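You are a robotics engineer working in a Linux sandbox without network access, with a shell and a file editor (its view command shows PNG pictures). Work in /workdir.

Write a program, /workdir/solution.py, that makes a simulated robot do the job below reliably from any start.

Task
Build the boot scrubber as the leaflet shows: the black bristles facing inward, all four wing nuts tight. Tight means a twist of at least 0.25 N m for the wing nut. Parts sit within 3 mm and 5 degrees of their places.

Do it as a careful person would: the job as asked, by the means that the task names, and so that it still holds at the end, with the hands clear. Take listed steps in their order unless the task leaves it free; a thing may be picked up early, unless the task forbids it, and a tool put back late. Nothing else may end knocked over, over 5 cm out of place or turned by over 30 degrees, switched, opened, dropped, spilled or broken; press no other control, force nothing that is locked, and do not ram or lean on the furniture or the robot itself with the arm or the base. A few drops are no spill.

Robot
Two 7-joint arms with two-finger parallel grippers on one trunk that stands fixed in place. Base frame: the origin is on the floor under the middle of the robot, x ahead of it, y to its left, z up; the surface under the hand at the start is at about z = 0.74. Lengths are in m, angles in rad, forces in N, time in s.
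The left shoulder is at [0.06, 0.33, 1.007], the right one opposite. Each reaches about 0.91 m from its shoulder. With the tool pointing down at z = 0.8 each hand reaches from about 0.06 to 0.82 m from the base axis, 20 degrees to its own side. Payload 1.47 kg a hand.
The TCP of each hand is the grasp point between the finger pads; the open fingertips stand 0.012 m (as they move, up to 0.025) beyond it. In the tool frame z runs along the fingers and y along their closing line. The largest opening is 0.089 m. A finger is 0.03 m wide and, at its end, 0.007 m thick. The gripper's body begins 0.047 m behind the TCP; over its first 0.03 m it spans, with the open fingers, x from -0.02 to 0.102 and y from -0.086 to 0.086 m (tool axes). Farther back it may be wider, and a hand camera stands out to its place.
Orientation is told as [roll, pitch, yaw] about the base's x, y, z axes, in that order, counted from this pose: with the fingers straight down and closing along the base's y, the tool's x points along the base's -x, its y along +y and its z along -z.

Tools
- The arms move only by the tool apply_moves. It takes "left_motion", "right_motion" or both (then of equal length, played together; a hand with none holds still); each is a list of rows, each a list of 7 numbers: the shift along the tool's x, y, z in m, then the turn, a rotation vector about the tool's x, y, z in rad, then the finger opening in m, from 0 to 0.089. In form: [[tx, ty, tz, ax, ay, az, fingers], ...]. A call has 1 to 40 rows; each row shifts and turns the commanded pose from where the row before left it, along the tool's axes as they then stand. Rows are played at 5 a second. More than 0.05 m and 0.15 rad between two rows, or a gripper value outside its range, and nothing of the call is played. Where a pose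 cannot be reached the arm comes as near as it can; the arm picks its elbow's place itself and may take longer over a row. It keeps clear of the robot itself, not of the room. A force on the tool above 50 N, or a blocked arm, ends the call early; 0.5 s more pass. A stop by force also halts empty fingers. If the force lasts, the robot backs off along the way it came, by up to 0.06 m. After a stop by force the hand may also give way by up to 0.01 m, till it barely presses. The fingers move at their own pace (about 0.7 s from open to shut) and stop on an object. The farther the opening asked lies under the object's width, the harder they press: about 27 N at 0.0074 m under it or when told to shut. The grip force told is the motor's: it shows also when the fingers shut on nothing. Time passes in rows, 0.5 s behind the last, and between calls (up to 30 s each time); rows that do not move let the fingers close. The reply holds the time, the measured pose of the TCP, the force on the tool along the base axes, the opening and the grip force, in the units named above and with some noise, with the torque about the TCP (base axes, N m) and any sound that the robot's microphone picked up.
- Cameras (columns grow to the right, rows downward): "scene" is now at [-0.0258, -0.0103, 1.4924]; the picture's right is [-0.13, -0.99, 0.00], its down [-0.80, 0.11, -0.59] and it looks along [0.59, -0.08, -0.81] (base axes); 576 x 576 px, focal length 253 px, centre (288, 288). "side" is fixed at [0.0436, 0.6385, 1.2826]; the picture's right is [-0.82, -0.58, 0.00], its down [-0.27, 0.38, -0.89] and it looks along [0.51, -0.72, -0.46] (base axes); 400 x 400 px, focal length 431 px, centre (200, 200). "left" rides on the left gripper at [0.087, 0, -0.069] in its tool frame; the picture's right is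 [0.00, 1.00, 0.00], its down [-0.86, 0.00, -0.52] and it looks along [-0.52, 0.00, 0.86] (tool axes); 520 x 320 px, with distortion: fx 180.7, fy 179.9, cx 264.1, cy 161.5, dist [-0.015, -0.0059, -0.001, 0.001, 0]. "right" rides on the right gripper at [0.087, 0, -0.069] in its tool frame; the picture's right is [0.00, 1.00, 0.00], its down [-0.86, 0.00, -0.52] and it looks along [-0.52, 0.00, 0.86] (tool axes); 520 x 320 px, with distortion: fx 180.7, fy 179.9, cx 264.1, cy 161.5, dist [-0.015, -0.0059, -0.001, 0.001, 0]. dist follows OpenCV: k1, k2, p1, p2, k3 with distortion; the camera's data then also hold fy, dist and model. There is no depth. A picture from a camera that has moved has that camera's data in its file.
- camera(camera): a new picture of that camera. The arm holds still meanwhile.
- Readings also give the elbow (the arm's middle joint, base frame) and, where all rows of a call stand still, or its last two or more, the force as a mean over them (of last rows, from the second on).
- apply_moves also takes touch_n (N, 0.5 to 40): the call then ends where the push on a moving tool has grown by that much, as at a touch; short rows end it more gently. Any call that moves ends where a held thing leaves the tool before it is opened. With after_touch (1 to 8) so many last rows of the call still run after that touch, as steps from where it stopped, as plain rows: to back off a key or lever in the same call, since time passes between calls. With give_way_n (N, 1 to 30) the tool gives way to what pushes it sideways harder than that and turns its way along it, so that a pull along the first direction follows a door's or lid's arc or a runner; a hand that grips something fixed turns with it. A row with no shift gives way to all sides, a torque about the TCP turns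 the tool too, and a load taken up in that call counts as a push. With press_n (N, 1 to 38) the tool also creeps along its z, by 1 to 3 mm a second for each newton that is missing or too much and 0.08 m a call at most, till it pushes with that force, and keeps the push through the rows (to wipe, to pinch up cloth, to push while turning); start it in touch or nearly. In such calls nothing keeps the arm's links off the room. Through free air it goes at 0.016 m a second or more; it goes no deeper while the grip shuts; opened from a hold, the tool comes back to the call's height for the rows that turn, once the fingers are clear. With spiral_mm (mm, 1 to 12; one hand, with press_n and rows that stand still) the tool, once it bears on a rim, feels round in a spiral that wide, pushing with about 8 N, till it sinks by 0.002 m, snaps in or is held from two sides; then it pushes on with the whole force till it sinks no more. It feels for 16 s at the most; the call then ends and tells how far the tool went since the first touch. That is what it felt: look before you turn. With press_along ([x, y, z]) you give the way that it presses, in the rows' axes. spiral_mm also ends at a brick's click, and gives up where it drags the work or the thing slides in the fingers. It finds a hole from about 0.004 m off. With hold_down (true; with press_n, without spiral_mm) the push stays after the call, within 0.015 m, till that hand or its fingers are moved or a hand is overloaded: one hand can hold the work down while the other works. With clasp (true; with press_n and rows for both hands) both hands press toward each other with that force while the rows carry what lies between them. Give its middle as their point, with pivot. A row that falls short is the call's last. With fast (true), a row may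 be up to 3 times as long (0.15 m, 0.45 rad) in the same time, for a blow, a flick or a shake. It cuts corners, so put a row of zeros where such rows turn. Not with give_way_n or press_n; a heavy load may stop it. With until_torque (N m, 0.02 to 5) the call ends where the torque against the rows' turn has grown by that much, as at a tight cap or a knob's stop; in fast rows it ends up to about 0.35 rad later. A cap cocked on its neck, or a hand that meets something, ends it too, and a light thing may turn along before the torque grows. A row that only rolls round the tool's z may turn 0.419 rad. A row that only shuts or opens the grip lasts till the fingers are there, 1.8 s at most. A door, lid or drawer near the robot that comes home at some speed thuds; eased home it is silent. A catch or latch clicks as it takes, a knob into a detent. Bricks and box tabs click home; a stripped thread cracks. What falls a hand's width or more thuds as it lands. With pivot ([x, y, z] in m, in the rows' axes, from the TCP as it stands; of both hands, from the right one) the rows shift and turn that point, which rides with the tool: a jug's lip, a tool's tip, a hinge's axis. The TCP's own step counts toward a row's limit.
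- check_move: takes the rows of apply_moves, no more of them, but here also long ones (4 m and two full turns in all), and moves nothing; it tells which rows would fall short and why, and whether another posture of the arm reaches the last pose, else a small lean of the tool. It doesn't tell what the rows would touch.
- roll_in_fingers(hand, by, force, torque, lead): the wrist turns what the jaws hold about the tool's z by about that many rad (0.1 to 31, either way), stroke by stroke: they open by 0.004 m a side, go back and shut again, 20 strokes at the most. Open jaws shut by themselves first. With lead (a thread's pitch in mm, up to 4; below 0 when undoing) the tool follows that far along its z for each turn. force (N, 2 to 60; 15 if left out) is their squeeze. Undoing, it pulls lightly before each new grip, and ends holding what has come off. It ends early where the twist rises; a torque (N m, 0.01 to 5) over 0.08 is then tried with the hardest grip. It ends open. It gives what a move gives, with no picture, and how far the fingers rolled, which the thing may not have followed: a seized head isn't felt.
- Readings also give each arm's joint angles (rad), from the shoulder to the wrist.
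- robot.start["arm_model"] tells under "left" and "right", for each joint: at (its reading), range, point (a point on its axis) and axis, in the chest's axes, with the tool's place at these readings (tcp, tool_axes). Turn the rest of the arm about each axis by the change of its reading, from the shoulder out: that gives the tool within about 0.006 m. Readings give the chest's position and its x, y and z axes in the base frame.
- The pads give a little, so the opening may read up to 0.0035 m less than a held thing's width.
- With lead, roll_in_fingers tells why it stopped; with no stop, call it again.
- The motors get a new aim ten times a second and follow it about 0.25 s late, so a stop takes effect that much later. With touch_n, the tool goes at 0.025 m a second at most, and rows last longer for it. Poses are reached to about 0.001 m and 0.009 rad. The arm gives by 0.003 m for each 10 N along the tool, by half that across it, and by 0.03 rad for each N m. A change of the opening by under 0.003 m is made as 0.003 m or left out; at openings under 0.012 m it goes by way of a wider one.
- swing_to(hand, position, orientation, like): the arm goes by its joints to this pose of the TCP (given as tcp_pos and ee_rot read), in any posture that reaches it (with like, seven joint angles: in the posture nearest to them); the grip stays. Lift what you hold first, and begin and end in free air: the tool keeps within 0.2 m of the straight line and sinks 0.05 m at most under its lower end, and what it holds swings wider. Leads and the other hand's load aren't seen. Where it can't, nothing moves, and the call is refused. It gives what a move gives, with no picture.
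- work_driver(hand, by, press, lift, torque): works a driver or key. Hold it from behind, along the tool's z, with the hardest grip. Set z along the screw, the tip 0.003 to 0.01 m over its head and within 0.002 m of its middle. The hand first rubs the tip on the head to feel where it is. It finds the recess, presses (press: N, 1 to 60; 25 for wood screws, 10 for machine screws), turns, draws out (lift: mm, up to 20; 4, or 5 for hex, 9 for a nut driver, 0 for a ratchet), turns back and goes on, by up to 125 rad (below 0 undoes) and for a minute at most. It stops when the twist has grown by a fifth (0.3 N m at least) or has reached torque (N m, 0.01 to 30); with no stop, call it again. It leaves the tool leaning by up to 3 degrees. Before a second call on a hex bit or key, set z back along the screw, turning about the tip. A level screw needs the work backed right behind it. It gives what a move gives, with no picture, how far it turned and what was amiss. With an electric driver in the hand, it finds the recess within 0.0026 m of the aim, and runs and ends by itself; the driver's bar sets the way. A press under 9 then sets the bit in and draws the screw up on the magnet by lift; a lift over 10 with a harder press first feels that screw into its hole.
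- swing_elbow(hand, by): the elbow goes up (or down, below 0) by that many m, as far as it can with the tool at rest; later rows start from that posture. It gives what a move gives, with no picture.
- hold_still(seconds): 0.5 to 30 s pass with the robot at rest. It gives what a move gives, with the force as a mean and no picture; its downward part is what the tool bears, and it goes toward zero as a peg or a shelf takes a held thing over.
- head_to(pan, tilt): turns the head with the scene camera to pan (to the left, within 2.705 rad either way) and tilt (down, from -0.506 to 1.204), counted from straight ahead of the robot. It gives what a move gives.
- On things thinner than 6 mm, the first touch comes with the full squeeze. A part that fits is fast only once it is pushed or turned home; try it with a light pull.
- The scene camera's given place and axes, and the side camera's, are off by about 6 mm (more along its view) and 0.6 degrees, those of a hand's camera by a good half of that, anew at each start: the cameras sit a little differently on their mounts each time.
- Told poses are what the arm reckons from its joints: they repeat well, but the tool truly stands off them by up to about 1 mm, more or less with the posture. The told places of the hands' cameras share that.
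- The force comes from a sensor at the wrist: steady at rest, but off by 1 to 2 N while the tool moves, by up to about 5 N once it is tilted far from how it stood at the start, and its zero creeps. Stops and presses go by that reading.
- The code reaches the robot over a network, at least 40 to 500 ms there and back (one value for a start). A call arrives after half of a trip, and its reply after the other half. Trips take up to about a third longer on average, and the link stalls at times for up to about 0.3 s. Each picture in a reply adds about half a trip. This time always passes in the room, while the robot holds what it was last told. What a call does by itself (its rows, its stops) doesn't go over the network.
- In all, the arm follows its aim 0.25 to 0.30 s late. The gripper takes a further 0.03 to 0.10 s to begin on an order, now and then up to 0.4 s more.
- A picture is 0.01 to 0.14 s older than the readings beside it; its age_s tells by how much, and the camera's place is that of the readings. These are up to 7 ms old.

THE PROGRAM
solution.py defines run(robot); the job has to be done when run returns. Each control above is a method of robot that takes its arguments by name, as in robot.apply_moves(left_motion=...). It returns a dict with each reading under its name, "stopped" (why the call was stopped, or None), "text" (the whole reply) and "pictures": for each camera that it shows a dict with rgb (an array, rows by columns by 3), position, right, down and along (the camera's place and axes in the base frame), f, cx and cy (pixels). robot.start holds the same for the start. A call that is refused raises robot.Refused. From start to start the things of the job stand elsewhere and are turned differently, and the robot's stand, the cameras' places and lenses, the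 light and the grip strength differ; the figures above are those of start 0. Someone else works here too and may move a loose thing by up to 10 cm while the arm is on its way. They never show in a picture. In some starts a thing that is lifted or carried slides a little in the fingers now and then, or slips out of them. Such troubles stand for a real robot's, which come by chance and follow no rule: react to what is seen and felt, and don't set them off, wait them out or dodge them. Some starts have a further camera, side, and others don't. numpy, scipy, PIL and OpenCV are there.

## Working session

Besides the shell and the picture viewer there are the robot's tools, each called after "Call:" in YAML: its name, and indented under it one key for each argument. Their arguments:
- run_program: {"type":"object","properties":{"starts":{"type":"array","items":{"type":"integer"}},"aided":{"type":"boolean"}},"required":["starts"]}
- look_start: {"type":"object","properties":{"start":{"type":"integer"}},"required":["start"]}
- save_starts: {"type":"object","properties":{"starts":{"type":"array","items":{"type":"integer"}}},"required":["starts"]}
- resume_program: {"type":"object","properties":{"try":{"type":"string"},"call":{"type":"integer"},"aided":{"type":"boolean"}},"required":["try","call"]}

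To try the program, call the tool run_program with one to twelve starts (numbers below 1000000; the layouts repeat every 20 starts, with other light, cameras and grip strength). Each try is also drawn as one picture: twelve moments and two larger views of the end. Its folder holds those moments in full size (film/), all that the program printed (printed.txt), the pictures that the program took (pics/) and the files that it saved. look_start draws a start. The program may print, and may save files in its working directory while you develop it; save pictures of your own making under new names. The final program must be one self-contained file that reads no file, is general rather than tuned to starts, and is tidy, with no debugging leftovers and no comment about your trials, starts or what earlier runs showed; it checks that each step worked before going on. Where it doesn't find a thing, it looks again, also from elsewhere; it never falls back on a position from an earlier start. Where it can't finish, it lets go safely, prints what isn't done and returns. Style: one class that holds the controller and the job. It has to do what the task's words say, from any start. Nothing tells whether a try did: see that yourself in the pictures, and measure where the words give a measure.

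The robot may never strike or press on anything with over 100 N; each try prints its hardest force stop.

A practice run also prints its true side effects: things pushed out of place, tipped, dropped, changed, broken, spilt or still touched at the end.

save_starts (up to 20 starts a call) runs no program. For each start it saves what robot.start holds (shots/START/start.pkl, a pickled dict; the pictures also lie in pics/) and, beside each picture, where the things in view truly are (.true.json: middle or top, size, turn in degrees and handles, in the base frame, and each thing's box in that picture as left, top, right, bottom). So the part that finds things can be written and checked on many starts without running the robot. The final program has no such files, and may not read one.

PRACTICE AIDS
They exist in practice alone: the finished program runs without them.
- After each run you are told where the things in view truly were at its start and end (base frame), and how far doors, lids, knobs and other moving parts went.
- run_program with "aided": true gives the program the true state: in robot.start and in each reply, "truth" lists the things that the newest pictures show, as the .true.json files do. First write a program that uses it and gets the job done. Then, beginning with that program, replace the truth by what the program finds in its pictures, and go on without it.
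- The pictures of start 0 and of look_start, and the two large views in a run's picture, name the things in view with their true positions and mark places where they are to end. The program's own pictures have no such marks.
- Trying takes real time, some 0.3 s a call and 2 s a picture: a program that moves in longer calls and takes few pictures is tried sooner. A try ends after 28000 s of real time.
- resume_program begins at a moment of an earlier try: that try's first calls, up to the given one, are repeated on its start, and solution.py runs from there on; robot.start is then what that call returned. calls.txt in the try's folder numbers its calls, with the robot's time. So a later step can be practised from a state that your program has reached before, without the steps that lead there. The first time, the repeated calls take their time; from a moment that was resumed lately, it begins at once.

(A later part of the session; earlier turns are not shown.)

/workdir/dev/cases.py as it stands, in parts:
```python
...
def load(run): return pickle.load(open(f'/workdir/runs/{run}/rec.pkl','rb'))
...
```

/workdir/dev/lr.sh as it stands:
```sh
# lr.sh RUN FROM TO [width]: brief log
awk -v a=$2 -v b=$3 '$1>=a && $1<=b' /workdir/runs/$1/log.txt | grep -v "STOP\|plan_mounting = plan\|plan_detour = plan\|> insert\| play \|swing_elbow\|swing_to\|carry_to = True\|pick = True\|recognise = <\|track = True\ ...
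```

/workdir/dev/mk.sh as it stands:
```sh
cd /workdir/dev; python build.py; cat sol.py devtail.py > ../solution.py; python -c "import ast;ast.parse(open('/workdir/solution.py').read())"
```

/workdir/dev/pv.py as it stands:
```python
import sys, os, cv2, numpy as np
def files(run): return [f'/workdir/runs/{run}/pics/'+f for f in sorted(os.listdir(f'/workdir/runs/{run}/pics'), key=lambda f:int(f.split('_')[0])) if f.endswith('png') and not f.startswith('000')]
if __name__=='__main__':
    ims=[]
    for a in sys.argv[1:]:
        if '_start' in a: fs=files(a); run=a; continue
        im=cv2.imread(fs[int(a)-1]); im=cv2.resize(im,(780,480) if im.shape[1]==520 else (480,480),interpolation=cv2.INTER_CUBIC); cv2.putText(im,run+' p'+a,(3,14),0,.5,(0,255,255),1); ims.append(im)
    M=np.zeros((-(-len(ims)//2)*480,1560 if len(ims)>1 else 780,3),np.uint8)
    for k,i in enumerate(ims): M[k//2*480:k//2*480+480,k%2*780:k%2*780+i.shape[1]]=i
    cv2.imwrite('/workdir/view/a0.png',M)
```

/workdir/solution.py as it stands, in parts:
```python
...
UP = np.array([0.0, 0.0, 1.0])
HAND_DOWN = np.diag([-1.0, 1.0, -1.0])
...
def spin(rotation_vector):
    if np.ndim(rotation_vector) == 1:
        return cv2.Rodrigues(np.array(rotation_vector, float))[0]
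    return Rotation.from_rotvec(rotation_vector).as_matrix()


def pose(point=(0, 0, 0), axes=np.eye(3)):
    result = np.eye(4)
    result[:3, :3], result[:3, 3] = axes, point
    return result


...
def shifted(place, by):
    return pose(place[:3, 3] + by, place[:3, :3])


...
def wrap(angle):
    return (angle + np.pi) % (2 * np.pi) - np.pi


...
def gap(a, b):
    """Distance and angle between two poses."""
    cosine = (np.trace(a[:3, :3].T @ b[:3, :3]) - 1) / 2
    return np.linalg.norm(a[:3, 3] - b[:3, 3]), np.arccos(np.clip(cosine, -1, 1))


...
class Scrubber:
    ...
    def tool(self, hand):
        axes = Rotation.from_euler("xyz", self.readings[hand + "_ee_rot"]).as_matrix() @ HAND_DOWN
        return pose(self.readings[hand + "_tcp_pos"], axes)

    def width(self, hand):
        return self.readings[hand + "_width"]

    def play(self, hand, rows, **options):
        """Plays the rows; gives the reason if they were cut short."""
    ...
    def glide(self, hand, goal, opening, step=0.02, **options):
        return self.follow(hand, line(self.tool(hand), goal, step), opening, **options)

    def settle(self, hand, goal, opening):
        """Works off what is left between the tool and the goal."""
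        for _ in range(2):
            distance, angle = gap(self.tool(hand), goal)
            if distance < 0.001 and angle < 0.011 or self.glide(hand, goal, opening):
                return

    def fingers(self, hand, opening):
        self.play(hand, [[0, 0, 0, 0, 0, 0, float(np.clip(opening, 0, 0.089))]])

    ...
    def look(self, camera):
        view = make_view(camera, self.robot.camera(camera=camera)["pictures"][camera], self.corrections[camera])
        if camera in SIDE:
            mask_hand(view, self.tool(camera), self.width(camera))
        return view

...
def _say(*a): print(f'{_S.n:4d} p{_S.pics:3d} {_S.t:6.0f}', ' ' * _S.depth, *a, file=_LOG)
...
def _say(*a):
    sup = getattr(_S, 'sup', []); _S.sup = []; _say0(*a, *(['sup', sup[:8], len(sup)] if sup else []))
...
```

```bash
cd /workdir/dev; cat > t_low.py <<'EOF'
import re,glob,collections
D=collections.defaultdict(list)
for f in sorted(glob.glob('/workdir/runs/01[5-8]*/log.txt')+glob.glob('/workdir/runs/02[234]*/log.txt')):
    kind=None; cur=[]
    for l in open(f):
        m=re.search(r'> insert (\w+ \w+)',l)
        if m: kind=m[1]; cur=[]
        m=re.search(r'measure_hold = True.*ERR\[(.*?)\]',l)
        if m: ez=m[1].split()[-1]
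        m=re.search(r'lower = (\S+)',l)
        if m: cur.append(round(float(m[1])*1e3))
        if 'insert =' in l and cur: D[kind].append((f.split('/')[3][1:].replace('_start','-'),cur,ez))
for k,v in D.items():
    print(k,len(v),'clean',sum(len(c)==1 and c[0]<3 for _,c,_ in v))
    print('   ','; '.join(f'{r} {c} ez{e}' for r,c,e in v if not(len(c)==1 and c[0]<3)))
print([e for _,_,e in D['mud bar']])
EOF
python t_low.py; sh lr.sh 024_start134 380 640 200 | grep -v CHECK | head -70
```

```text
sole brush 119 clean 116
    15-54 [15, 5] ez-13.4; 15-54 [4] ez0.5; 15-58 [18, 19, 19, 19, 19, 19] ez-0.9
mud bar 63 clean 50
    15-51 [24] ez12.5; 15-51 [25, 26, 26, 26, 26, 26] ez10.2; 15-53 [4] ez3.2; 17-58 [25, 23] ez-0.9; 18-65 [3] ez3.3; 18-67 [21] ez21.7; 22-89 [21] ez20.6; 22-96 [40, 40, 40, 40, 40, 40] ez25.8; 23-106 [17] ez17.4; 23-112 [4] ez-1.6; 24-125 [24] ez-3.; 24-125 [26, 26, 26, 25, 25, 25] ez-3.3; 24-133 [5] ez5.1
side brush 114 clean 107
    15-41 [56, 1] ez1.1; 18-63 [5] ez0.4; 18-67 [40, 29, 16] ez0.2; 18-78 [40, 40, 40, 39, 0] ez-1.1; 23-103 [46, 39, 40, 0] ez0.; 24-122 [39, 6] ez-0.6; 24-137 [34, 6] ez-0.3
wing nut 190 clean 186
    15-53 [8, 2] ez0.7; 17-58 [10] ez0.9; 24-125 [7, 0] ez-0.5; 24-131 [7, 9, 1] ez1.
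['-2.2', '-1.8', '-1.', '0.1', '-2.1', '1.8', '12.5', '10.2', '3.2', '-0.2', '-0.8', '-1.6', '-0.1', '-1.9', '-2.1', '-2.5', '-1.2', '-1.4', '-0.9', '2.', '-0.2', '0.6', '3.3', '21.7', '-0.3', '-0.8', '-0.4', '1.5', '-2.2', '-1.4', '-0.2', '-1.2', '20.6', '-2.4', '-1.1', '-1.8', '0.5', '25.8', '-5.2', '-2.5', '-0.2', '-2.2', '-1.4', '-2.2', '17.4', '-2.1', '-2.7', '-1.6', '-1.1', '-1.6', '-1.3', '-2.1', '-3.', '-3.3', '0.1', '-0.8', '0.1', '-0.2', '5.1', '-1.2', '-1.', '2.1', '0.1']
 386 p 70 765 tighten = .560 N<.355 .024 .831 y64 t0>
 390 p 72 771 inspect N<.355 .025 .832 y67 t0> ERR[ 0 0 -0.3] tt0
 390 p 72 771 seat_of = 1 N<.355 .025 .832 y67 t0>
 390 p 72 771 fasten N<.355 .025 .832 y67 t0>
 390 p 72 771 mount = None 
 390 p 72 771 > mount N
 393 p 72 785 ARM right hand out of reach, approached as far as the arm can row 32 (row 32: the arm would meet the robot's body; short by 0.006 m and 0.017 rad)
 394 p 72 786 ARM right hand out of reach, approached as far as the arm can row 1 (row 1: the arm would meet the robot's body; short by 0.006 m and 0.017 rad)
 395 p 72 787 ARM right hand out of reach, approached as far as the arm can row 1 (row 1: the arm would meet the robot's body; short by 0.008 m and 0.017 rad)
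 398 p 73 790 ARM right hand out of reach, approached as far as the arm can row 4 (row 4: the arm would meet the robot's body; short by 0 m and 0.07 rad)
 399 p 73 791 ARM right hand out of reach, approached as far as the arm can row 3 (row 3: the arm would meet the robot's body; short by 0 m and 0.07 rad)
 400 p 73 792 ARM right hand out of reach, approached as far as the arm can row 1 (row 1: the arm would meet the robot's body; short by 0.001 m and 0.087 rad)
 401 p 73 793 ARM right hand out of reach, approached as far as the arm can row 1 (row 1: the arm would meet the robot's body; short by 0.001 m and 0.07 rad)
 402 p 73 794 ARM right hand out of reach, approached as far as the arm can row 1 (row 1: the arm would meet the robot's body; short by 0.001 m and 0.122 rad)
 403 p 73 794 ARM right hand out of reach, approached as far as the arm can row 1 (row 1: the arm would meet the robot's body; short by 0.001 m and 0.105 rad)
 404 p 73 795 ARM right hand out of reach, approached as far as the arm can row 1 (row 1: the arm would meet the robot's body; short by 0.001 m and 0.14 rad)
 405 p 73 796 ARM right hand out of reach, approached as far as the arm can row 1 (row 1: the arm would meet the robot's body; short by 0.001 m and 0.14 rad)
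 406 p 73 797 ARM right hand out of reach, approached as far as the arm can row 1 (row 1: the arm would meet the robot's body; short by 0.001 m and 0.14 rad)
 407 p 73 798 ARM right hand out of reach, approached as far as the arm can row 1 (row 1: the arm would meet the robot's body; short by 0.001 m and 0.14 rad)
 408 p 73 798 ARM right hand out of reach, approached as far as the arm can row 1 (row 1: the arm would meet the robot's body; short by 0.001 m and 0.122 rad)
 409 p 73 799 ARM right hand out of reach, approached as far as the arm can row 1 (row 1: the arm would meet the robot's body; short by 0.001 m and 0.122 rad)
 410 p 73 800 ARM right hand out of reach, approached as far as the arm can row 1 (row 1: the arm would meet the robot's body; short by 0.001 m and 0.14 rad)
 411 p 73 801 ARM right hand out of reach, approached as far as the arm can row 1 (row 1: the arm would meet the robot's body; short by 0.001 m and 0.14 rad)
 412 p 73 802 ARM right hand out of reach, approached as far as the arm can row 1 (row 1: the arm would meet the robot's body; short by 0.001 m and 0.14 rad)
 413 p 73 803 ARM right hand out of reach, approached as far as the arm can row 1 (row 1: the arm would meet the robot's body; short by 0.001 m and 0.14 rad)
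 414 p 73 804 ARM right hand out of reach, approached as far as the arm can row 1 (row 1: the arm would meet the robot's body; short by 0.001 m and 0.14 rad)
 415 p 73 804 ARM right hand out of reach, approached as far as the arm can row 1 (row 1: the arm would meet the robot's body; short by 0.001 m and 0.14 rad)
 416 p 73 805 ARM right hand out of reach, approached as far as the arm can row 1 (row 1: the arm would meet the robot's body; short by 0.001 m and 0.14 rad)
 417 p 73 806 ARM right hand out of reach, approached as far as the arm can row 1 (row 1: the arm would meet the robot's body; short by 0.001 m and 0.14 rad)
 419 p 74 808 recognise = None N<.232 .375 .740 y32 t0>
 420 p 74 809 ARM right hand out of reach, approached as far as the arm can row 1 (row 1: the arm would meet the other arm; short by 0.016 m and 0 rad)
 421 p 74 810 ARM right hand out of reach, approached as far as the arm can row 1 (row 1: the arm would meet the other arm; short by 0.024 m and 0 rad)
 422 p 74 810 ARM right hand out of reach, approached as far as the arm can row 1 (row 1: the arm would meet the other arm; short by 0.032 m and 0.017 rad)
 424 p 75 812 ARM right hand out of reach, approached as far as the arm can row 4 (row 4: the arm would meet the robot's body; short by 0.003 m and 0.07 rad)
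 425 p 75 813 ARM right hand out of reach, approached as far as the arm can row 3 (row 3: the arm would meet the robot's body; short by 0.003 m and 0.07 rad)
 426 p 75 814 ARM right hand out of reach, approached as far as the arm can row 1 (row 1: the arm would meet the robot's body; short by 0.004 m and 0.087 rad)
 427 p 75 815 ARM right hand out of reach, approached as far as the arm can row 1 (row 1: the arm would meet the robot's body; short by 0.003 m and 0.07 rad)
 428 p 75 816 ARM right hand out of reach, approached as far as the arm can row 1 (row 1: the arm would meet the robot's body; short by 0.005 m and 0.122 rad)
 429 p 75 817 ARM right hand out of reach, approached as far as the arm can row 1 (row 1: the arm would meet the robot's body; short by 0.005 m and 0.105 rad)
 430 p 75 817 ARM right hand out of reach, approached as far as the arm can row 1 (row 1: the arm would meet the robot's body; short by 0.006 m and 0.14 rad)
 431 p 75 818 ARM right hand out of reach, approached as far as the arm can row 1 (row 1: the arm would meet the robot's body; short by 0.006 m and 0.14 rad)
 432 p 75 819 ARM right hand out of reach, approached as far as the arm can row 1 (row 1: the arm would meet the robot's body; short by 0.006 m and 0.14 rad)
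 433 p 75 820 ARM right hand out of reach, approached as far as the arm can row 1 (row 1: the arm would meet the robot's body; short by 0.005 m and 0.14 rad)
 434 p 75 821 ARM right hand out of reach, approached as far as the arm can row 1 (row 1: the arm would meet the robot's body; short by 0.005 m and 0.122 rad)
 435 p 75 822 ARM right hand out of reach, approached as far as the arm can row 1 (row 1: the arm would meet the robot's body; short by 0.005 m and 0.122 rad)
 436 p 75 822 ARM right hand out of reach, approached as far as the arm can row 1 (row 1: the arm would meet the robot's body; short by 0.006 m and 0.14 rad)
 437 p 75 823 ARM right hand out of reach, approached as far as the arm can row 1 (row 1: the arm would meet the robot's body; short by 0.006 m and 0.14 rad)
 438 p 75 824 ARM right hand out of reach, approached as far as the arm can row 1 (row 1: the arm would meet the robot's body; short by 0.006 m and 0.14 rad)
 439 p 75 825 ARM right hand out of reach, approached as far as the arm can row 1 (row 1: the arm would meet the robot's body; short by 0.006 m and 0.14 rad)
 440 p 75 826 ARM right hand out of reach, approached as far as the arm can row 1 (row 1: the arm would meet the robot's body; short by 0.006 m and 0.14 rad)
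 441 p 75 827 ARM right hand out of reach, approached as far as the arm can row 1 (row 1: the arm would meet the robot's body; short by 0.006 m and 0.14 rad)
 442 p 75 828 ARM right hand out of reach, approached as far as the arm can row 1 (row 1: the arm would meet the robot's body; short by 0.006 m and 0.14 rad)
 443 p 75 828 ARM right hand out of reach, approached as far as the arm can row 1 (row 1: the arm would meet the robot's body; short by 0.006 m and 0.14 rad)
 444 p 76 828 recognise = None N<.232 .375 .740 y32 t0>
 444 p 76 828 inspect = False N<.232 .375 .740 y32 t0> ERR[-123. 350 -92.5] tt0
 445 p 76 830 ARM right hand out of reach, approached as far as the arm can row 1 (row 1: the arm would meet the other arm; short by 0.021 m and 0 rad)
 446 p 76 831 ARM right hand out of reach, approached as far as the arm can row 1 (row 1: the arm would meet the other arm; short by 0.031 m and 0 rad)
 447 p 76 832 ARM right hand out of reach, approached as far as the arm can row 1 (row 1: the arm would meet the other arm; short by 0.041 m and 0 rad)
 448 p 76 833 ARM right hand out of reach, approached as far as the arm can row 1 (row 1: the arm would meet the other arm; short by 0.041 m and 0 rad)
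 449 p 76 834 ARM right hand out of reach, approached as far as the arm can row 1 (row 1: the arm would meet the other arm; short by 0.042 m and 0.017 rad)
 450 p 76 834 ARM right hand out of reach, approached as far as the arm can row 1 (row 1: the arm would meet the other arm; short by 0.044 m and 0.035 rad)
 451 p 76 835 ARM right hand out of reach, approached as far as the arm can row 1 (row 1: the arm would meet the other arm; short by 0.033 m and 0.035 rad)
 452 p 76 836 ARM right hand out of reach, approached as far as the arm can row 1 (row 1: the arm would meet the other arm; short by 0.037 m and 0.052 rad)
 453 p 76 838 ARM right hand out of reach, approached as far as the arm can row 2 (row 2: the arm would meet the other arm; short by 0.014 m and 0.017 rad)
 454 p 76 838 ARM right hand out of reach, approached as far as the arm can row 1 (row 1: the arm would meet the other arm; short by 0.044 m and 0.087 rad)
 455 p 76 839 ARM right hand out of reach, approached as far as the arm can row 1 (row 1: the arm would meet the other arm; short by 0.041 m and 0.087 rad)
 456 p 76 840 ARM right hand out of reach, approached as far as the arm can row 1 (row 1: the arm would meet the other arm; short by 0.041 m and 0.087 rad)
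 457 p 76 841 ARM right hand out of reach, approached as far as the arm can row 1 (row 1: the arm would meet the other arm; short by 0.041 m and 0.105 rad)
 458 p 76 842 ARM right hand out of reach, approached as far as the arm can row 1 (row 1: the arm would meet the other arm; short by 0.042 m and 0.105 rad)
 459 p 76 842 ARM right hand out of reach, approached as far as the arm can row 1 (row 1: the arm would meet the other arm; short by 0.042 m and 0.105 rad)
```

```bash
cd /workdir/dev; sh lr.sh 024_start134 460 720 200 | grep -v "CHECK\|ARM" | head -70; grep -c ARM ../runs/024_*/log.txt; grep -m1 "survey =" ../runs/024_start134/log.txt | cut -c1-900
```

```text
 515 p 78 888 track = False peg board<.299 -.354 .739 y90 t0>
 515 p 78 888 recognise = None N<.302 -.302 .740 y87 t0>
 574 p 80 937 track = False peg board<.299 -.354 .739 y90 t0>
 574 p 80 937 recognise = None N<.302 -.302 .740 y87 t0>
 574 p 80 937 inspect = False N<.302 -.302 .740 y87 t0> ERR[ 4 -4 -8.5] tt0
 600 p 83 966 recognise = None N<.233 .378 .740 y38 t0>
 604 p 85 976 recognise = None N<.233 .378 .740 y38 t0>
 604 p 85 976 inspect = False N<.233 .378 .740 y38 t0> ERR[-121 353 -92.5] tt0
 610 p 87 990 inspect N<.298 -.298 .747 y-100 t0> ERR[ 0 -0 -0.7] tt0
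 613 p 87 990 PICK plan(right c2 seat2 ax0 w0.041 op0.055 gc1 <.298 -.298 .781 y-10 t180> tw3 -> <.480 -.188 .873 y-1 t179> tw3.5)
 620 p 89 1002 mh N<.308 -.297 .768 y-100 t0> hold<-.000 .000 -.033 y90 t0> ERR[ 0 -0 -0.1] tt0
 622 p 90 1006 mh N<.479 -.187 .880 y-91 t0> hold<-.000 .000 -.033 y90 t0> ERR[ 0 -1 -0. ] tt0
 624 p 91 1008 mh N<.480 -.189 .854 y-91 t0> hold<-.000 .000 -.033 y90 t0> ERR[ 0 -1 0.8] tt0
 626 p 91 1013 lower = .000 
 626 p 91 1013 insert N<.480 -.189 .840 y-91 t0> hold<-.000 .000 -.033 y90 t0>
 632 p 93 1022 inspect N<.480 -.188 .839 y-91 t0> ERR[ 0 -0 0.2] tt0
 632 p 93 1022 seat_of = 2 N<.480 -.188 .839 y-91 t0>
 632 p 93 1022 > tighten right N<.480 -.188 .839 y-91 t0>
 709 p 93 1158 tighten = .690 N<.480 -.188 .832 y-113 t0>
 713 p 95 1165 inspect N<.480 -.189 .832 y-114 t0> ERR[ 0 -1. -0.5] tt0
 713 p 95 1165 seat_of = 2 N<.480 -.189 .832 y-114 t0>
 713 p 95 1165 fasten N<.480 -.189 .832 y-114 t0>
 713 p 95 1165 mount = None 
 713 p 95 1165 > mount N
../runs/024_start121/log.txt:0
../runs/024_start122/log.txt:0
../runs/024_start124/log.txt:0
../runs/024_start125/log.txt:8
../runs/024_start127/log.txt:0
../runs/024_start129/log.txt:0
../runs/024_start131/log.txt:0
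../runs/024_start133/log.txt:0
../runs/024_start134/log.txt:191
../runs/024_start135/log.txt:0
../runs/024_start137/log.txt:0
../runs/024_start139/log.txt:0
  33 p 12     80  survey = None frame<0.4185 -0.0820 0.7400 y-1.4 t0.1> hand brush<0.8352 0.4090 0.7400 y91.1 t0.0> leaflet<0.6660 -0.0282 0.7400 y-88.9 t0.0> sole brush<0.4839 0.1296 0.7400 y-168.8 t0.0> side brush<0.4719 0.2734 0.7400 y-148.4 t0.0> sole brush<0.4337 -0.3105 0.7400 y1.0 t0.0> side brush<0.4654 -0.4800 0.7400 y77.2 t0.0> peg board<0.3002 -0.3558 0.7400 y90.5 t0.0> rest<0.2783 0.2149 0.7400 y86.6 t0.0> mud bar<0.2783 0.2149 0.7440 y86.6 t0.0> wing nut<0.3026 -0.3022 0.7400 y87.4 t0.0> wing nut<0.2479 -0.2175 0.7400 y-118.7 t0.0> wing nut<0.2867 -0.5224 0.7400 y-20.5 t0.0> wing nut<0.2320 0.3759 0.7400 y32.3 t0.0> cpu3.9
```

```bash
cd /workdir/dev; awk '$1>=444 && $1<=604' ../runs/024_start134/log.txt | grep "ARM\|swing\|REFUSED\|STOP" | cut -c1-190 | awk 'NR%9==1 || /swing|REFUSED|STOP/' | head -50; python - <<'EOF'
import pickle
from types import SimpleNamespace as Record
st,rec,cases=pickle.load(open('/workdir/runs/024_start134/rec.pkl','rb'))
for i in list(range(390,600,8)):
    n,k,r=rec[i]
    if isinstance(r,dict) and 'right_tcp_pos' in r: print(i+1,n[:7],r['right_tcp_pos'],r['right_ee_rot'],r['right_joint angles'],r['right_elbow'],r['right_force'])
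EOF
python pv.py 024_start134 73 75 77 78 79 80 81 82
```

```text
 445 p 76    830    ARM right hand out of reach, approached as far as the arm can row 1 (row 1: the arm would meet the other arm; short by 0.021 m and 0.0 rad)
 454 p 76    838    ARM right hand out of reach, approached as far as the arm can row 1 (row 1: the arm would meet the other arm; short by 0.044 m and 0.087 rad)
 463 p 76    846    ARM right hand out of reach, approached as far as the arm can row 1 (row 1: the arm would meet the other arm; short by 0.046 m and 0.105 rad)
 472 p 76    853    ARM right hand out of reach, approached as far as the arm can row 1 (row 1: the arm would meet the other arm; short by 0.046 m and 0.105 rad)
 482 p 77    861    ARM right hand out of reach, approached as far as the arm can row 1 (row 1: the arm would meet the other arm; short by 0.031 m and 0.122 rad)
 491 p 77    869    ARM right hand out of reach, approached as far as the arm can row 1 (row 1: the arm would meet the other arm; short by 0.026 m and 0.122 rad)
 500 p 77    876    ARM right hand out of reach, approached as far as the arm can row 1 (row 1: the arm would meet the other arm; short by 0.028 m and 0.14 rad)
 509 p 77    884    ARM right hand out of reach, approached as far as the arm can row 1 (row 1: the arm would meet the other arm; short by 0.027 m and 0.14 rad)
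 519 p 78    892    ARM right hand out of reach, approached as far as the arm can row 1 (row 1: the arm would meet the other arm; short by 0.038 m and 0.017 rad)
 528 p 78    899    ARM right hand out of reach, approached as far as the arm can row 1 (row 1: the arm would meet the other arm; short by 0.046 m and 0.07 rad)
 537 p 78    907    ARM right hand out of reach, approached as far as the arm can row 1 (row 1: the arm would meet the other arm; short by 0.046 m and 0.07 rad)
 547 p 79    915    ARM right hand out of reach, approached as far as the arm can row 1 (row 1: the arm would meet the other arm; short by 0.031 m and 0.105 rad)
 556 p 79    922    ARM right hand out of reach, approached as far as the arm can row 1 (row 1: the arm would meet the other arm; short by 0.03 m and 0.122 rad)
 565 p 79    930    ARM right hand out of reach, approached as far as the arm can row 1 (row 1: the arm would meet the other arm; short by 0.031 m and 0.14 rad)
 575 p 80    938   ARM right hand out of reach, approached as far as the arm can row 1 (row 1: the arm would meet the other arm; short by 0.004 m and 0.0 rad)
 584 p 80    946   ARM right hand out of reach, approached as far as the arm can row 1 (row 1: the arm would meet the other arm; short by 0.047 m and 0.07 rad)
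 593 p 80    954   ARM right hand out of reach, approached as far as the arm can row 1 (row 1: the arm would meet the other arm; short by 0.047 m and 0.087 rad)
 594 p 80    956      swing_to right [-0.63, -0.86, -0.04, 2.484, -0.033, 1.518, -2.197] [-0.0929, -0.2208, 1.238]
391 apply_m [0.2401, -0.48, 1.0502] [0.002, 0.002, -1.595] [-0.628, -0.862, -0.044, 2.485, -0.031, 1.517, -2.201] [-0.094, -0.2208, 1.2369] [-0.6, -0.2, 0.2]
399 apply_m [0.2156, 0.3641, 0.8164] [-0.005, -0.002, 0.534] [1.185, 1.145, 0.429, 0.75, -0.408, 1.307, -2.19] [0.1471, -0.056, 1.084] [-0.5, 0.2, 0.7]
407 apply_m [0.2156, 0.364, 0.8164] [-0.005, -0.002, 0.534] [1.185, 1.145, 0.429, 0.75, -0.408, 1.307, -2.19] [0.1471, -0.056, 1.084] [-0.5, 0.3, 0.6]
415 apply_m [0.2156, 0.364, 0.8164] [-0.005, -0.002, 0.534] [1.185, 1.145, 0.429, 0.75, -0.408, 1.307, -2.19] [0.1471, -0.056, 1.084] [-0.5, 0.2, 0.6]
431 apply_m [0.2157, 0.364, 0.8164] [-0.003, -0.003, 0.534] [1.213, 1.131, 0.353, 0.759, -0.335, 1.293, -2.211] [0.143, -0.0559, 1.0871] [-0.5, 0.4, 0.6]
439 apply_m [0.2157, 0.364, 0.8165] [-0.003, -0.003, 0.534] [1.213, 1.131, 0.353, 0.759, -0.335, 1.293, -2.211] [0.143, -0.0559, 1.0871] [-0.5, 0.5, 0.5]
447 apply_m [0.2157, 0.364, 0.8164] [-0.003, -0.003, 0.534] [1.213, 1.131, 0.353, 0.759, -0.335, 1.293, -2.211] [0.143, -0.0559, 1.0871] [-0.5, 0.5, 0.6]
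455 apply_m [0.2254, 0.3032, 0.8632] [0.0, 0.004, 0.393] [1.152, 0.756, 0.246, 1.272, -0.183, 1.138, -2.124] [0.145, -0.1081, 1.1851] [-0.4, 0.4, 0.8]
463 apply_m [0.2254, 0.3032, 0.8633] [0.0, 0.004, 0.393] [1.152, 0.756, 0.246, 1.272, -0.182, 1.138, -2.124] [0.145, -0.1081, 1.1851] [-0.3, 0.3, 1.0]
471 apply_m [0.2254, 0.3032, 0.8633] [0.0, 0.004, 0.393] [1.152, 0.756, 0.246, 1.272, -0.182, 1.138, -2.124] [0.145, -0.1081, 1.1851] [-0.4, 0.3, 0.9]
479 apply_m [0.2254, 0.3032, 0.8633] [0.0, 0.004, 0.393] [1.152, 0.756, 0.246, 1.272, -0.183, 1.138, -2.124] [0.145, -0.1081, 1.1851] [-0.3, 0.3, 1.0]
487 apply_m [0.2254, 0.3032, 0.8633] [0.0, 0.004, 0.393] [1.152, 0.756, 0.246, 1.272, -0.183, 1.138, -2.124] [0.145, -0.1081, 1.1851] [-0.4, 0.3, 1.0]
495 apply_m [0.2254, 0.3032, 0.8633] [0.0, 0.004, 0.393] [1.152, 0.756, 0.246, 1.272, -0.182, 1.138, -2.124] [0.145, -0.1081, 1.1851] [-0.4, 0.4, 0.8]
503 apply_m [0.2254, 0.3032, 0.8633] [0.0, 0.004, 0.393] [1.152, 0.756, 0.246, 1.272, -0.182, 1.138, -2.124] [0.145, -0.1081, 1.1851] [-0.3, 0.3, 1.0]
511 apply_m [0.2254, 0.3032, 0.8633] [0.0, 0.004, 0.393] [1.152, 0.756, 0.246, 1.272, -0.183, 1.138, -2.124] [0.145, -0.1081, 1.1851] [-0.4, 0.3, 0.9]
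519 apply_m [0.2254, 0.3032, 0.8633] [0.0, 0.004, 0.393] [1.152, 0.756, 0.246, 1.272, -0.183, 1.138, -2.124] [0.145, -0.1081, 1.1851] [-0.5, 0.3, 1.0]
527 apply_m [0.2254, 0.3032, 0.8633] [0.0, 0.004, 0.393] [1.152, 0.756, 0.246, 1.272, -0.183, 1.138, -2.124] [0.145, -0.1081, 1.1851] [-0.4, 0.3, 1.0]
535 apply_m [0.2254, 0.3032, 0.8633] [0.0, 0.004, 0.393] [1.152, 0.756, 0.246, 1.272, -0.182, 1.138, -2.124] [0.145, -0.1081, 1.1851] [-0.3, 0.3, 1.0]
543 apply_m [0.2254, 0.3032, 0.8633] [0.0, 0.004, 0.393] [1.152, 0.756, 0.246, 1.272, -0.183, 1.138, -2.124] [0.145, -0.1081, 1.1851] [-0.3, 0.4, 1.0]
551 apply_m [0.2254, 0.3032, 0.8633] [0.0, 0.004, 0.393] [1.152, 0.756, 0.246, 1.272, -0.183, 1.138, -2.124] [0.145, -0.1081, 1.1851] [-0.3, 0.3, 1.0]
559 apply_m [0.2254, 0.3032, 0.8633] [0.0, 0.004, 0.393] [1.152, 0.756, 0.246, 1.272, -0.182, 1.138, -2.124] [0.145, -0.1081, 1.1851] [-0.4, 0.3, 1.0]
567 apply_m [0.2254, 0.3032, 0.8633] [0.0, 0.004, 0.393] [1.152, 0.756, 0.246, 1.272, -0.183, 1.138, -2.124] [0.145, -0.1081, 1.1851] [-0.2, 0.3, 1.0]
575 apply_m [0.2254, 0.3032, 0.8632] [0.0, 0.004, 0.393] [1.152, 0.756, 0.246, 1.272, -0.183, 1.138, -2.124] [0.145, -0.1081, 1.1851] [-0.3, 0.3, 0.9]
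583 apply_m [0.2254, 0.3032, 0.8632] [0.0, 0.004, 0.393] [1.152, 0.756, 0.246, 1.272, -0.183, 1.138, -2.124] [0.145, -0.1081, 1.1851] [-0.3, 0.3, 0.9]
591 apply_m [0.2254, 0.3032, 0.8633] [0.0, 0.004, 0.393] [1.152, 0.756, 0.246, 1.272, -0.183, 1.138, -2.124] [0.145, -0.1081, 1.1851] [-0.2, 0.2, 0.9]
599 apply_m [0.2399, -0.4799, 1.0502] [-0.003, -0.002, -1.597] [-0.628, -0.86, -0.04, 2.484, -0.033, 1.518, -2.197] [-0.0929, -0.2208, 1.238] [-0.3, 0.4, 0.2]
```

View /workdir/view/a0.png

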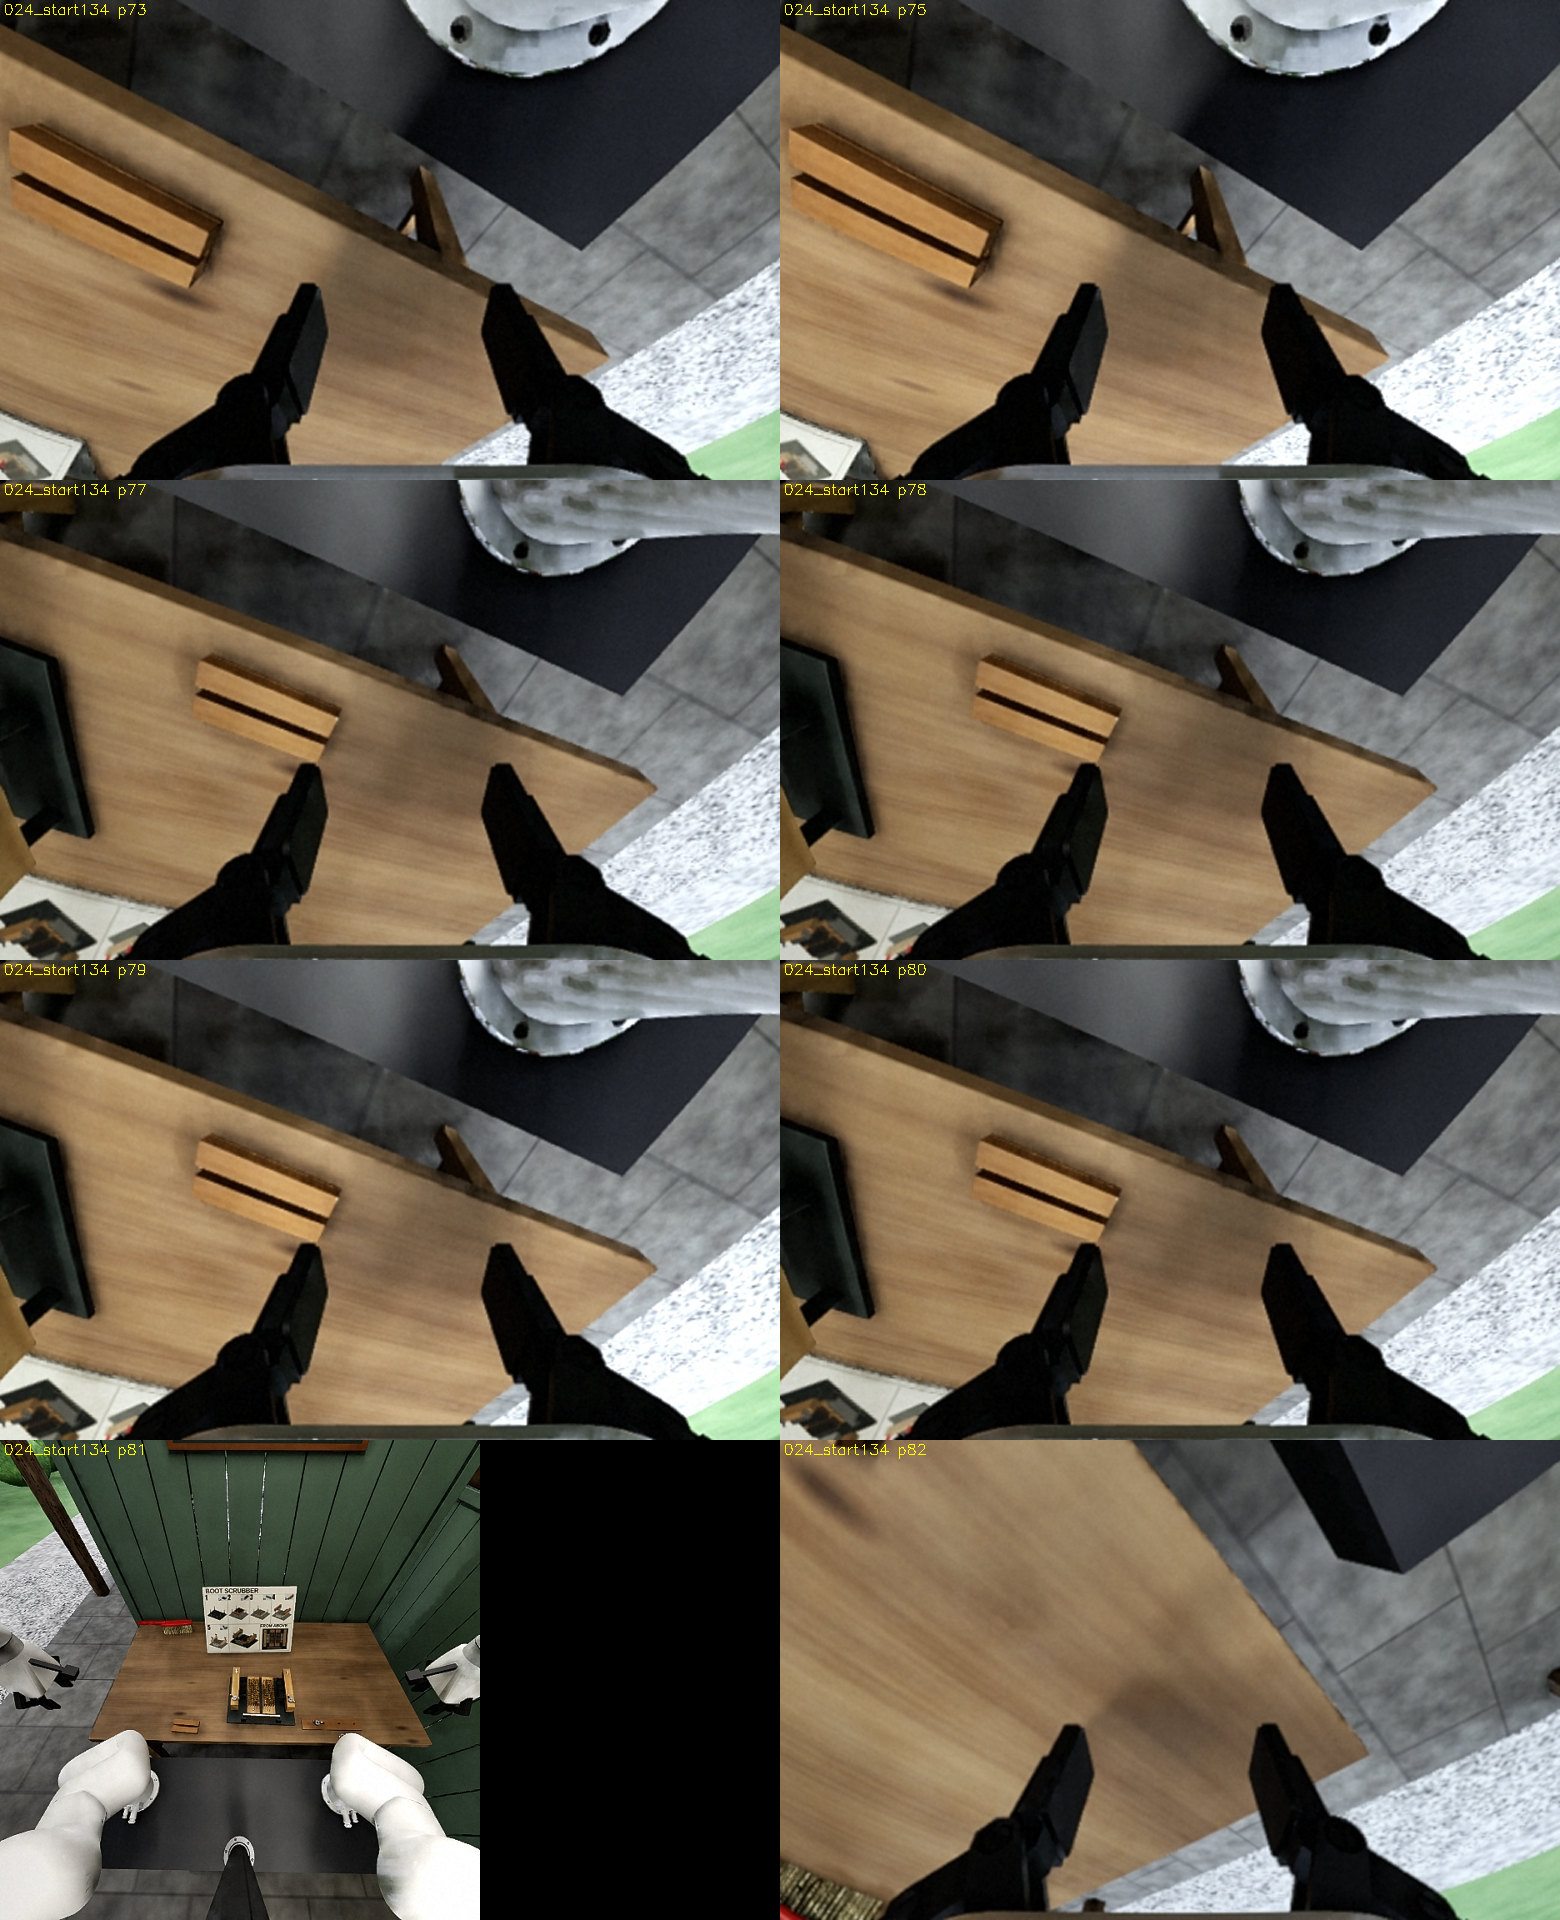

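```bash
cd /workdir/dev; cp -r src src_v6; cat > t_head.py <<'EOF'
import re,glob,numpy as np
H=[]
for f in sorted(glob.glob('/workdir/runs/01[5-8]*/log.txt')+glob.glob('/workdir/runs/02[234]*/log.txt')):
    for l in open(f):
        m=re.search(r'> pick .*plan\((\w+) .*gc\S+ <(\S+) (\S+) .*-> <(\S+) (\S+) ',l)
        if m:
            s=1 if m[1]=='left' else -1
            for x,y in ((m[2],m[3]),(m[4],m[5])): H.append((round(np.degrees(np.arctan2(-s*(float(y)-0.33*s),float(x)-0.06))),f.split('/')[3],float(x),float(y)))
H.sort(reverse=True); print(len(H),H[:14])
EOF
python t_head.py; cat mkres.py | head -30
cat > x9.py <<'EOF'

def _TEST(job):
    hand='left'
    def bar():
        job.look(hand); o=next(o for o in _S.truth if o['name']=='mud bar'); return np.array(o['centre']),np.radians(o['yaw'])
    start=job.tool(hand)
    for k,(dz,step) in enumerate(itertools.product((0.0,0.0006,0.0012,-0.0006),(1,0.0035,0.006))):
        job.fingers(hand,0.071)
        job.glide(hand,shifted(job.tool(hand),UP*0.02),0.071)
        c,yaw=bar()
        if k==0: yaw0=yaw
        turn=wrap(2*(yaw-yaw0))/2
        sign=1 if c[0]<0.40 else -1
        axes=spin(UP*turn)@spin((0,-sign*0.033,0))@spin(UP*np.radians(90.5))@HAND_DOWN@spin(UP*np.pi)
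        if gap(pose(axes=axes),pose(axes=start[:3,:3]))[1]>1.5: axes=axes@spin(UP*np.pi)
        goal=pose((c[0],c[1],0.7666+dz),axes)
        job.glide(hand,shifted(goal,UP*0.02),0.071); job.glide(hand,goal,0.071,0.005,touch_n=5); job.settle(hand,goal,0.071)
        z0=job.tool(hand)[2,3]
        r=job.play(hand,[[0,0,0,0,0,0,float(w)] for w in [*np.arange(0.071-step,0.036,-step),0]])
        _say('TRY',dz,step,'z0 %.4f z %.4f'%(z0,job.tool(hand)[2,3]),'w',job.width(hand),'F',job.readings['left_force'],(r or '')[:90])
    job.fingers(hand,0.071); job.glide(hand,shifted(job.tool(hand),UP*0.05),0.071)
EOF
sh mk.sh; cat x9.py >> ../solution.py
```

```text
1768 [(71, '024_start134', 0.2446, -0.2165), (71, '024_start125', 0.2854, 0.3261), (71, '023_start103', 0.2828, 0.3219), (71, '022_start94', 0.2444, -0.217), (71, '018_start63', 0.2823, 0.321), (71, '015_start54', 0.2442, -0.2166), (70, '023_start110', 0.2324, 0.1328), (70, '015_start44', 0.2533, -0.203), (69, '024_start124', 0.288, 0.277), (69, '022_start94', 0.2973, -0.298), (69, '022_start90', 0.2583, -0.1848), (69, '018_start70', 0.2593, -0.1839), (69, '017_start50', 0.2587, -0.1846), (69, '015_start54', 0.2976, -0.2978)]
# mkres.py RUN KIND INDEX: prints a tail that restores the beliefs at that mount call
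import sys,pickle,base64
from cases import *
run,kind,k=sys.argv[1],sys.argv[2],int(sys.argv[3])
st,rec,cs=load(run)
c=[c for c in cs if c['name']=='mount' and c['args'][0]==kind][k]
print('call',c['n'],file=sys.stderr)
print('_STATE=%r'%base64.b64encode(pickle.dumps((c['things'],c['bench'],c['corr'],c['read']))).decode())
print('''
def _restore(job):
    import base64
    job.things,job.bench,job.corrections,read=_pk.loads(base64.b64decode(_STATE)); job.readings={**read,**job.readings}
    job.frame=next(t for t in job.things if t.kind=='frame'); job.frame_sure=True
''')
```

Call:
resume_program:
  try: "024_start125"
  call: 213
  aided: true

```text
start 125: the program ran to its end; ended at 533 s after 77 calls; force stops 2, the hardest at 86 N; side effects: none; picture: runs/025_start125/film.png
truly, at the start (base frame, m): scrubber frame middle [0.434, 0.049, 0.794], turned -90.0 degrees; sole brush middle [0.375, 0.295, 0.761], turned 4.0 degrees; side brush middle [0.527, 0.371, 0.76], turned -54.0 degrees; sole brush middle [0.485, -0.134, 0.761], turned -88.0 degrees; side brush middle [0.45, -0.26, 0.76], turned 84.0 degrees; mud bar middle [0.285, 0.328, 0.766], turned -99.0 degrees; wing nut middle [0.41, -0.436, 0.751], turned -64.0 degrees; wing nut middle [0.447, -0.341, 0.751], turned -139.0 degrees; wing nut middle [0.264, -0.102, 0.751], turned -74.0 degrees; wing nut middle [0.377, -0.363, 0.751], turned 0.0 degrees; peg board middle [0.299, -0.255, 0.748], turned -90.0 degrees; slotted rest middle [0.285, 0.328, 0.748], turned -99.0 degrees; scrubber leaflet middle [0.749, 0.019, 0.873], turned -73.0 degrees
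truly, at the end (base frame, m): scrubber frame middle [0.434, 0.049, 0.794], turned -90.0 degrees; sole brush middle [0.446, 0.08, 0.773], turned -90.0 degrees; side brush middle [0.527, 0.371, 0.76], turned -54.0 degrees; sole brush middle [0.446, 0.017, 0.773], turned -90.0 degrees; side brush middle [0.45, -0.26, 0.76], turned 84.0 degrees; mud bar middle [0.395, 0.255, 0.743], turned -90.0 degrees; wing nut middle [0.41, -0.436, 0.751], turned -64.0 degrees; wing nut middle [0.447, -0.341, 0.751], turned -139.0 degrees; wing nut middle [0.264, -0.102, 0.751], turned -74.0 degrees; wing nut middle [0.377, -0.363, 0.751], turned 0.0 degrees; slotted rest middle [0.285, 0.328, 0.748], turned -99.0 degrees; peg board middle [0.299, -0.255, 0.748], turned -90.0 degrees; scrubber leaflet middle [0.749, 0.019, 0.873], turned -73.0 degrees
```

```bash
cd /workdir/dev; grep "TRY\|Trace\|Error" ../runs/025_start125/log.txt | cut -c1-220
```

```text
   6 p  1    425  TRY 0.0 1 z0 0.7665 z 0.7709 w 0.016 F [-1.2, 0.7, 9.5] stopped in row 1 (left hand): the force on the tool passed its limit at 86 N (the readings
  13 p  2    436  TRY 0.0 0.0035 z0 0.7665 z 0.7664 w 0.0448 F [0.2, -0.2, 0.4] 
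  19 p  3    445  TRY 0.0 0.006 z0 0.7668 z 0.7671 w 0.0445 F [0.6, -0.4, 0.3] 
  25 p  4    452  TRY 0.0006 1 z0 0.7680 z 0.7702 w 0.0 F [2.7, 1.1, 5.9] 
  31 p  5    462  TRY 0.0006 0.0035 z0 0.7667 z 0.7707 w 0.0121 F [-0.6, -0.7, 4.5] stopped in row 10 (left hand): the force on the tool passed its limit at 50 N (the reading
  37 p  6    472  TRY 0.0006 0.006 z0 0.7671 z 0.7704 w 0.0 F [0.2, -0.3, 1.2] stopped in row 6 (left hand): the held thing left the tool; the commanded pose is now the 
  44 p  7    482  TRY 0.0012 1 z0 0.7676 z 0.7702 w 0.0 F [2.8, 0.5, 7.7] 
  51 p  8    493  TRY 0.0012 0.0035 z0 0.7676 z 0.7705 w 0.0 F [0.6, -0.3, 1.4] stopped in row 10 (left hand): the held thing left the tool; the commanded pose is now the
  57 p  9    503  TRY 0.0012 0.006 z0 0.7675 z 0.7701 w 0.0 F [-2.5, -0.1, 13.3] 
  63 p 10    512  TRY -0.0006 1 z0 0.7658 z 0.7661 w 0.0448 F [-0.8, -0.6, 0.8] 
  69 p 11    522  TRY -0.0006 0.0035 z0 0.7667 z 0.7704 w 0.0 F [0.4, -0.4, 0.5] stopped in row 10 (left hand): the held thing left the tool; the commanded pose is now the
  75 p 12    530  TRY -0.0006 0.006 z0 0.7653 z 0.7653 w 0.0448 F [-0.4, -0.9, 0.5] 
```

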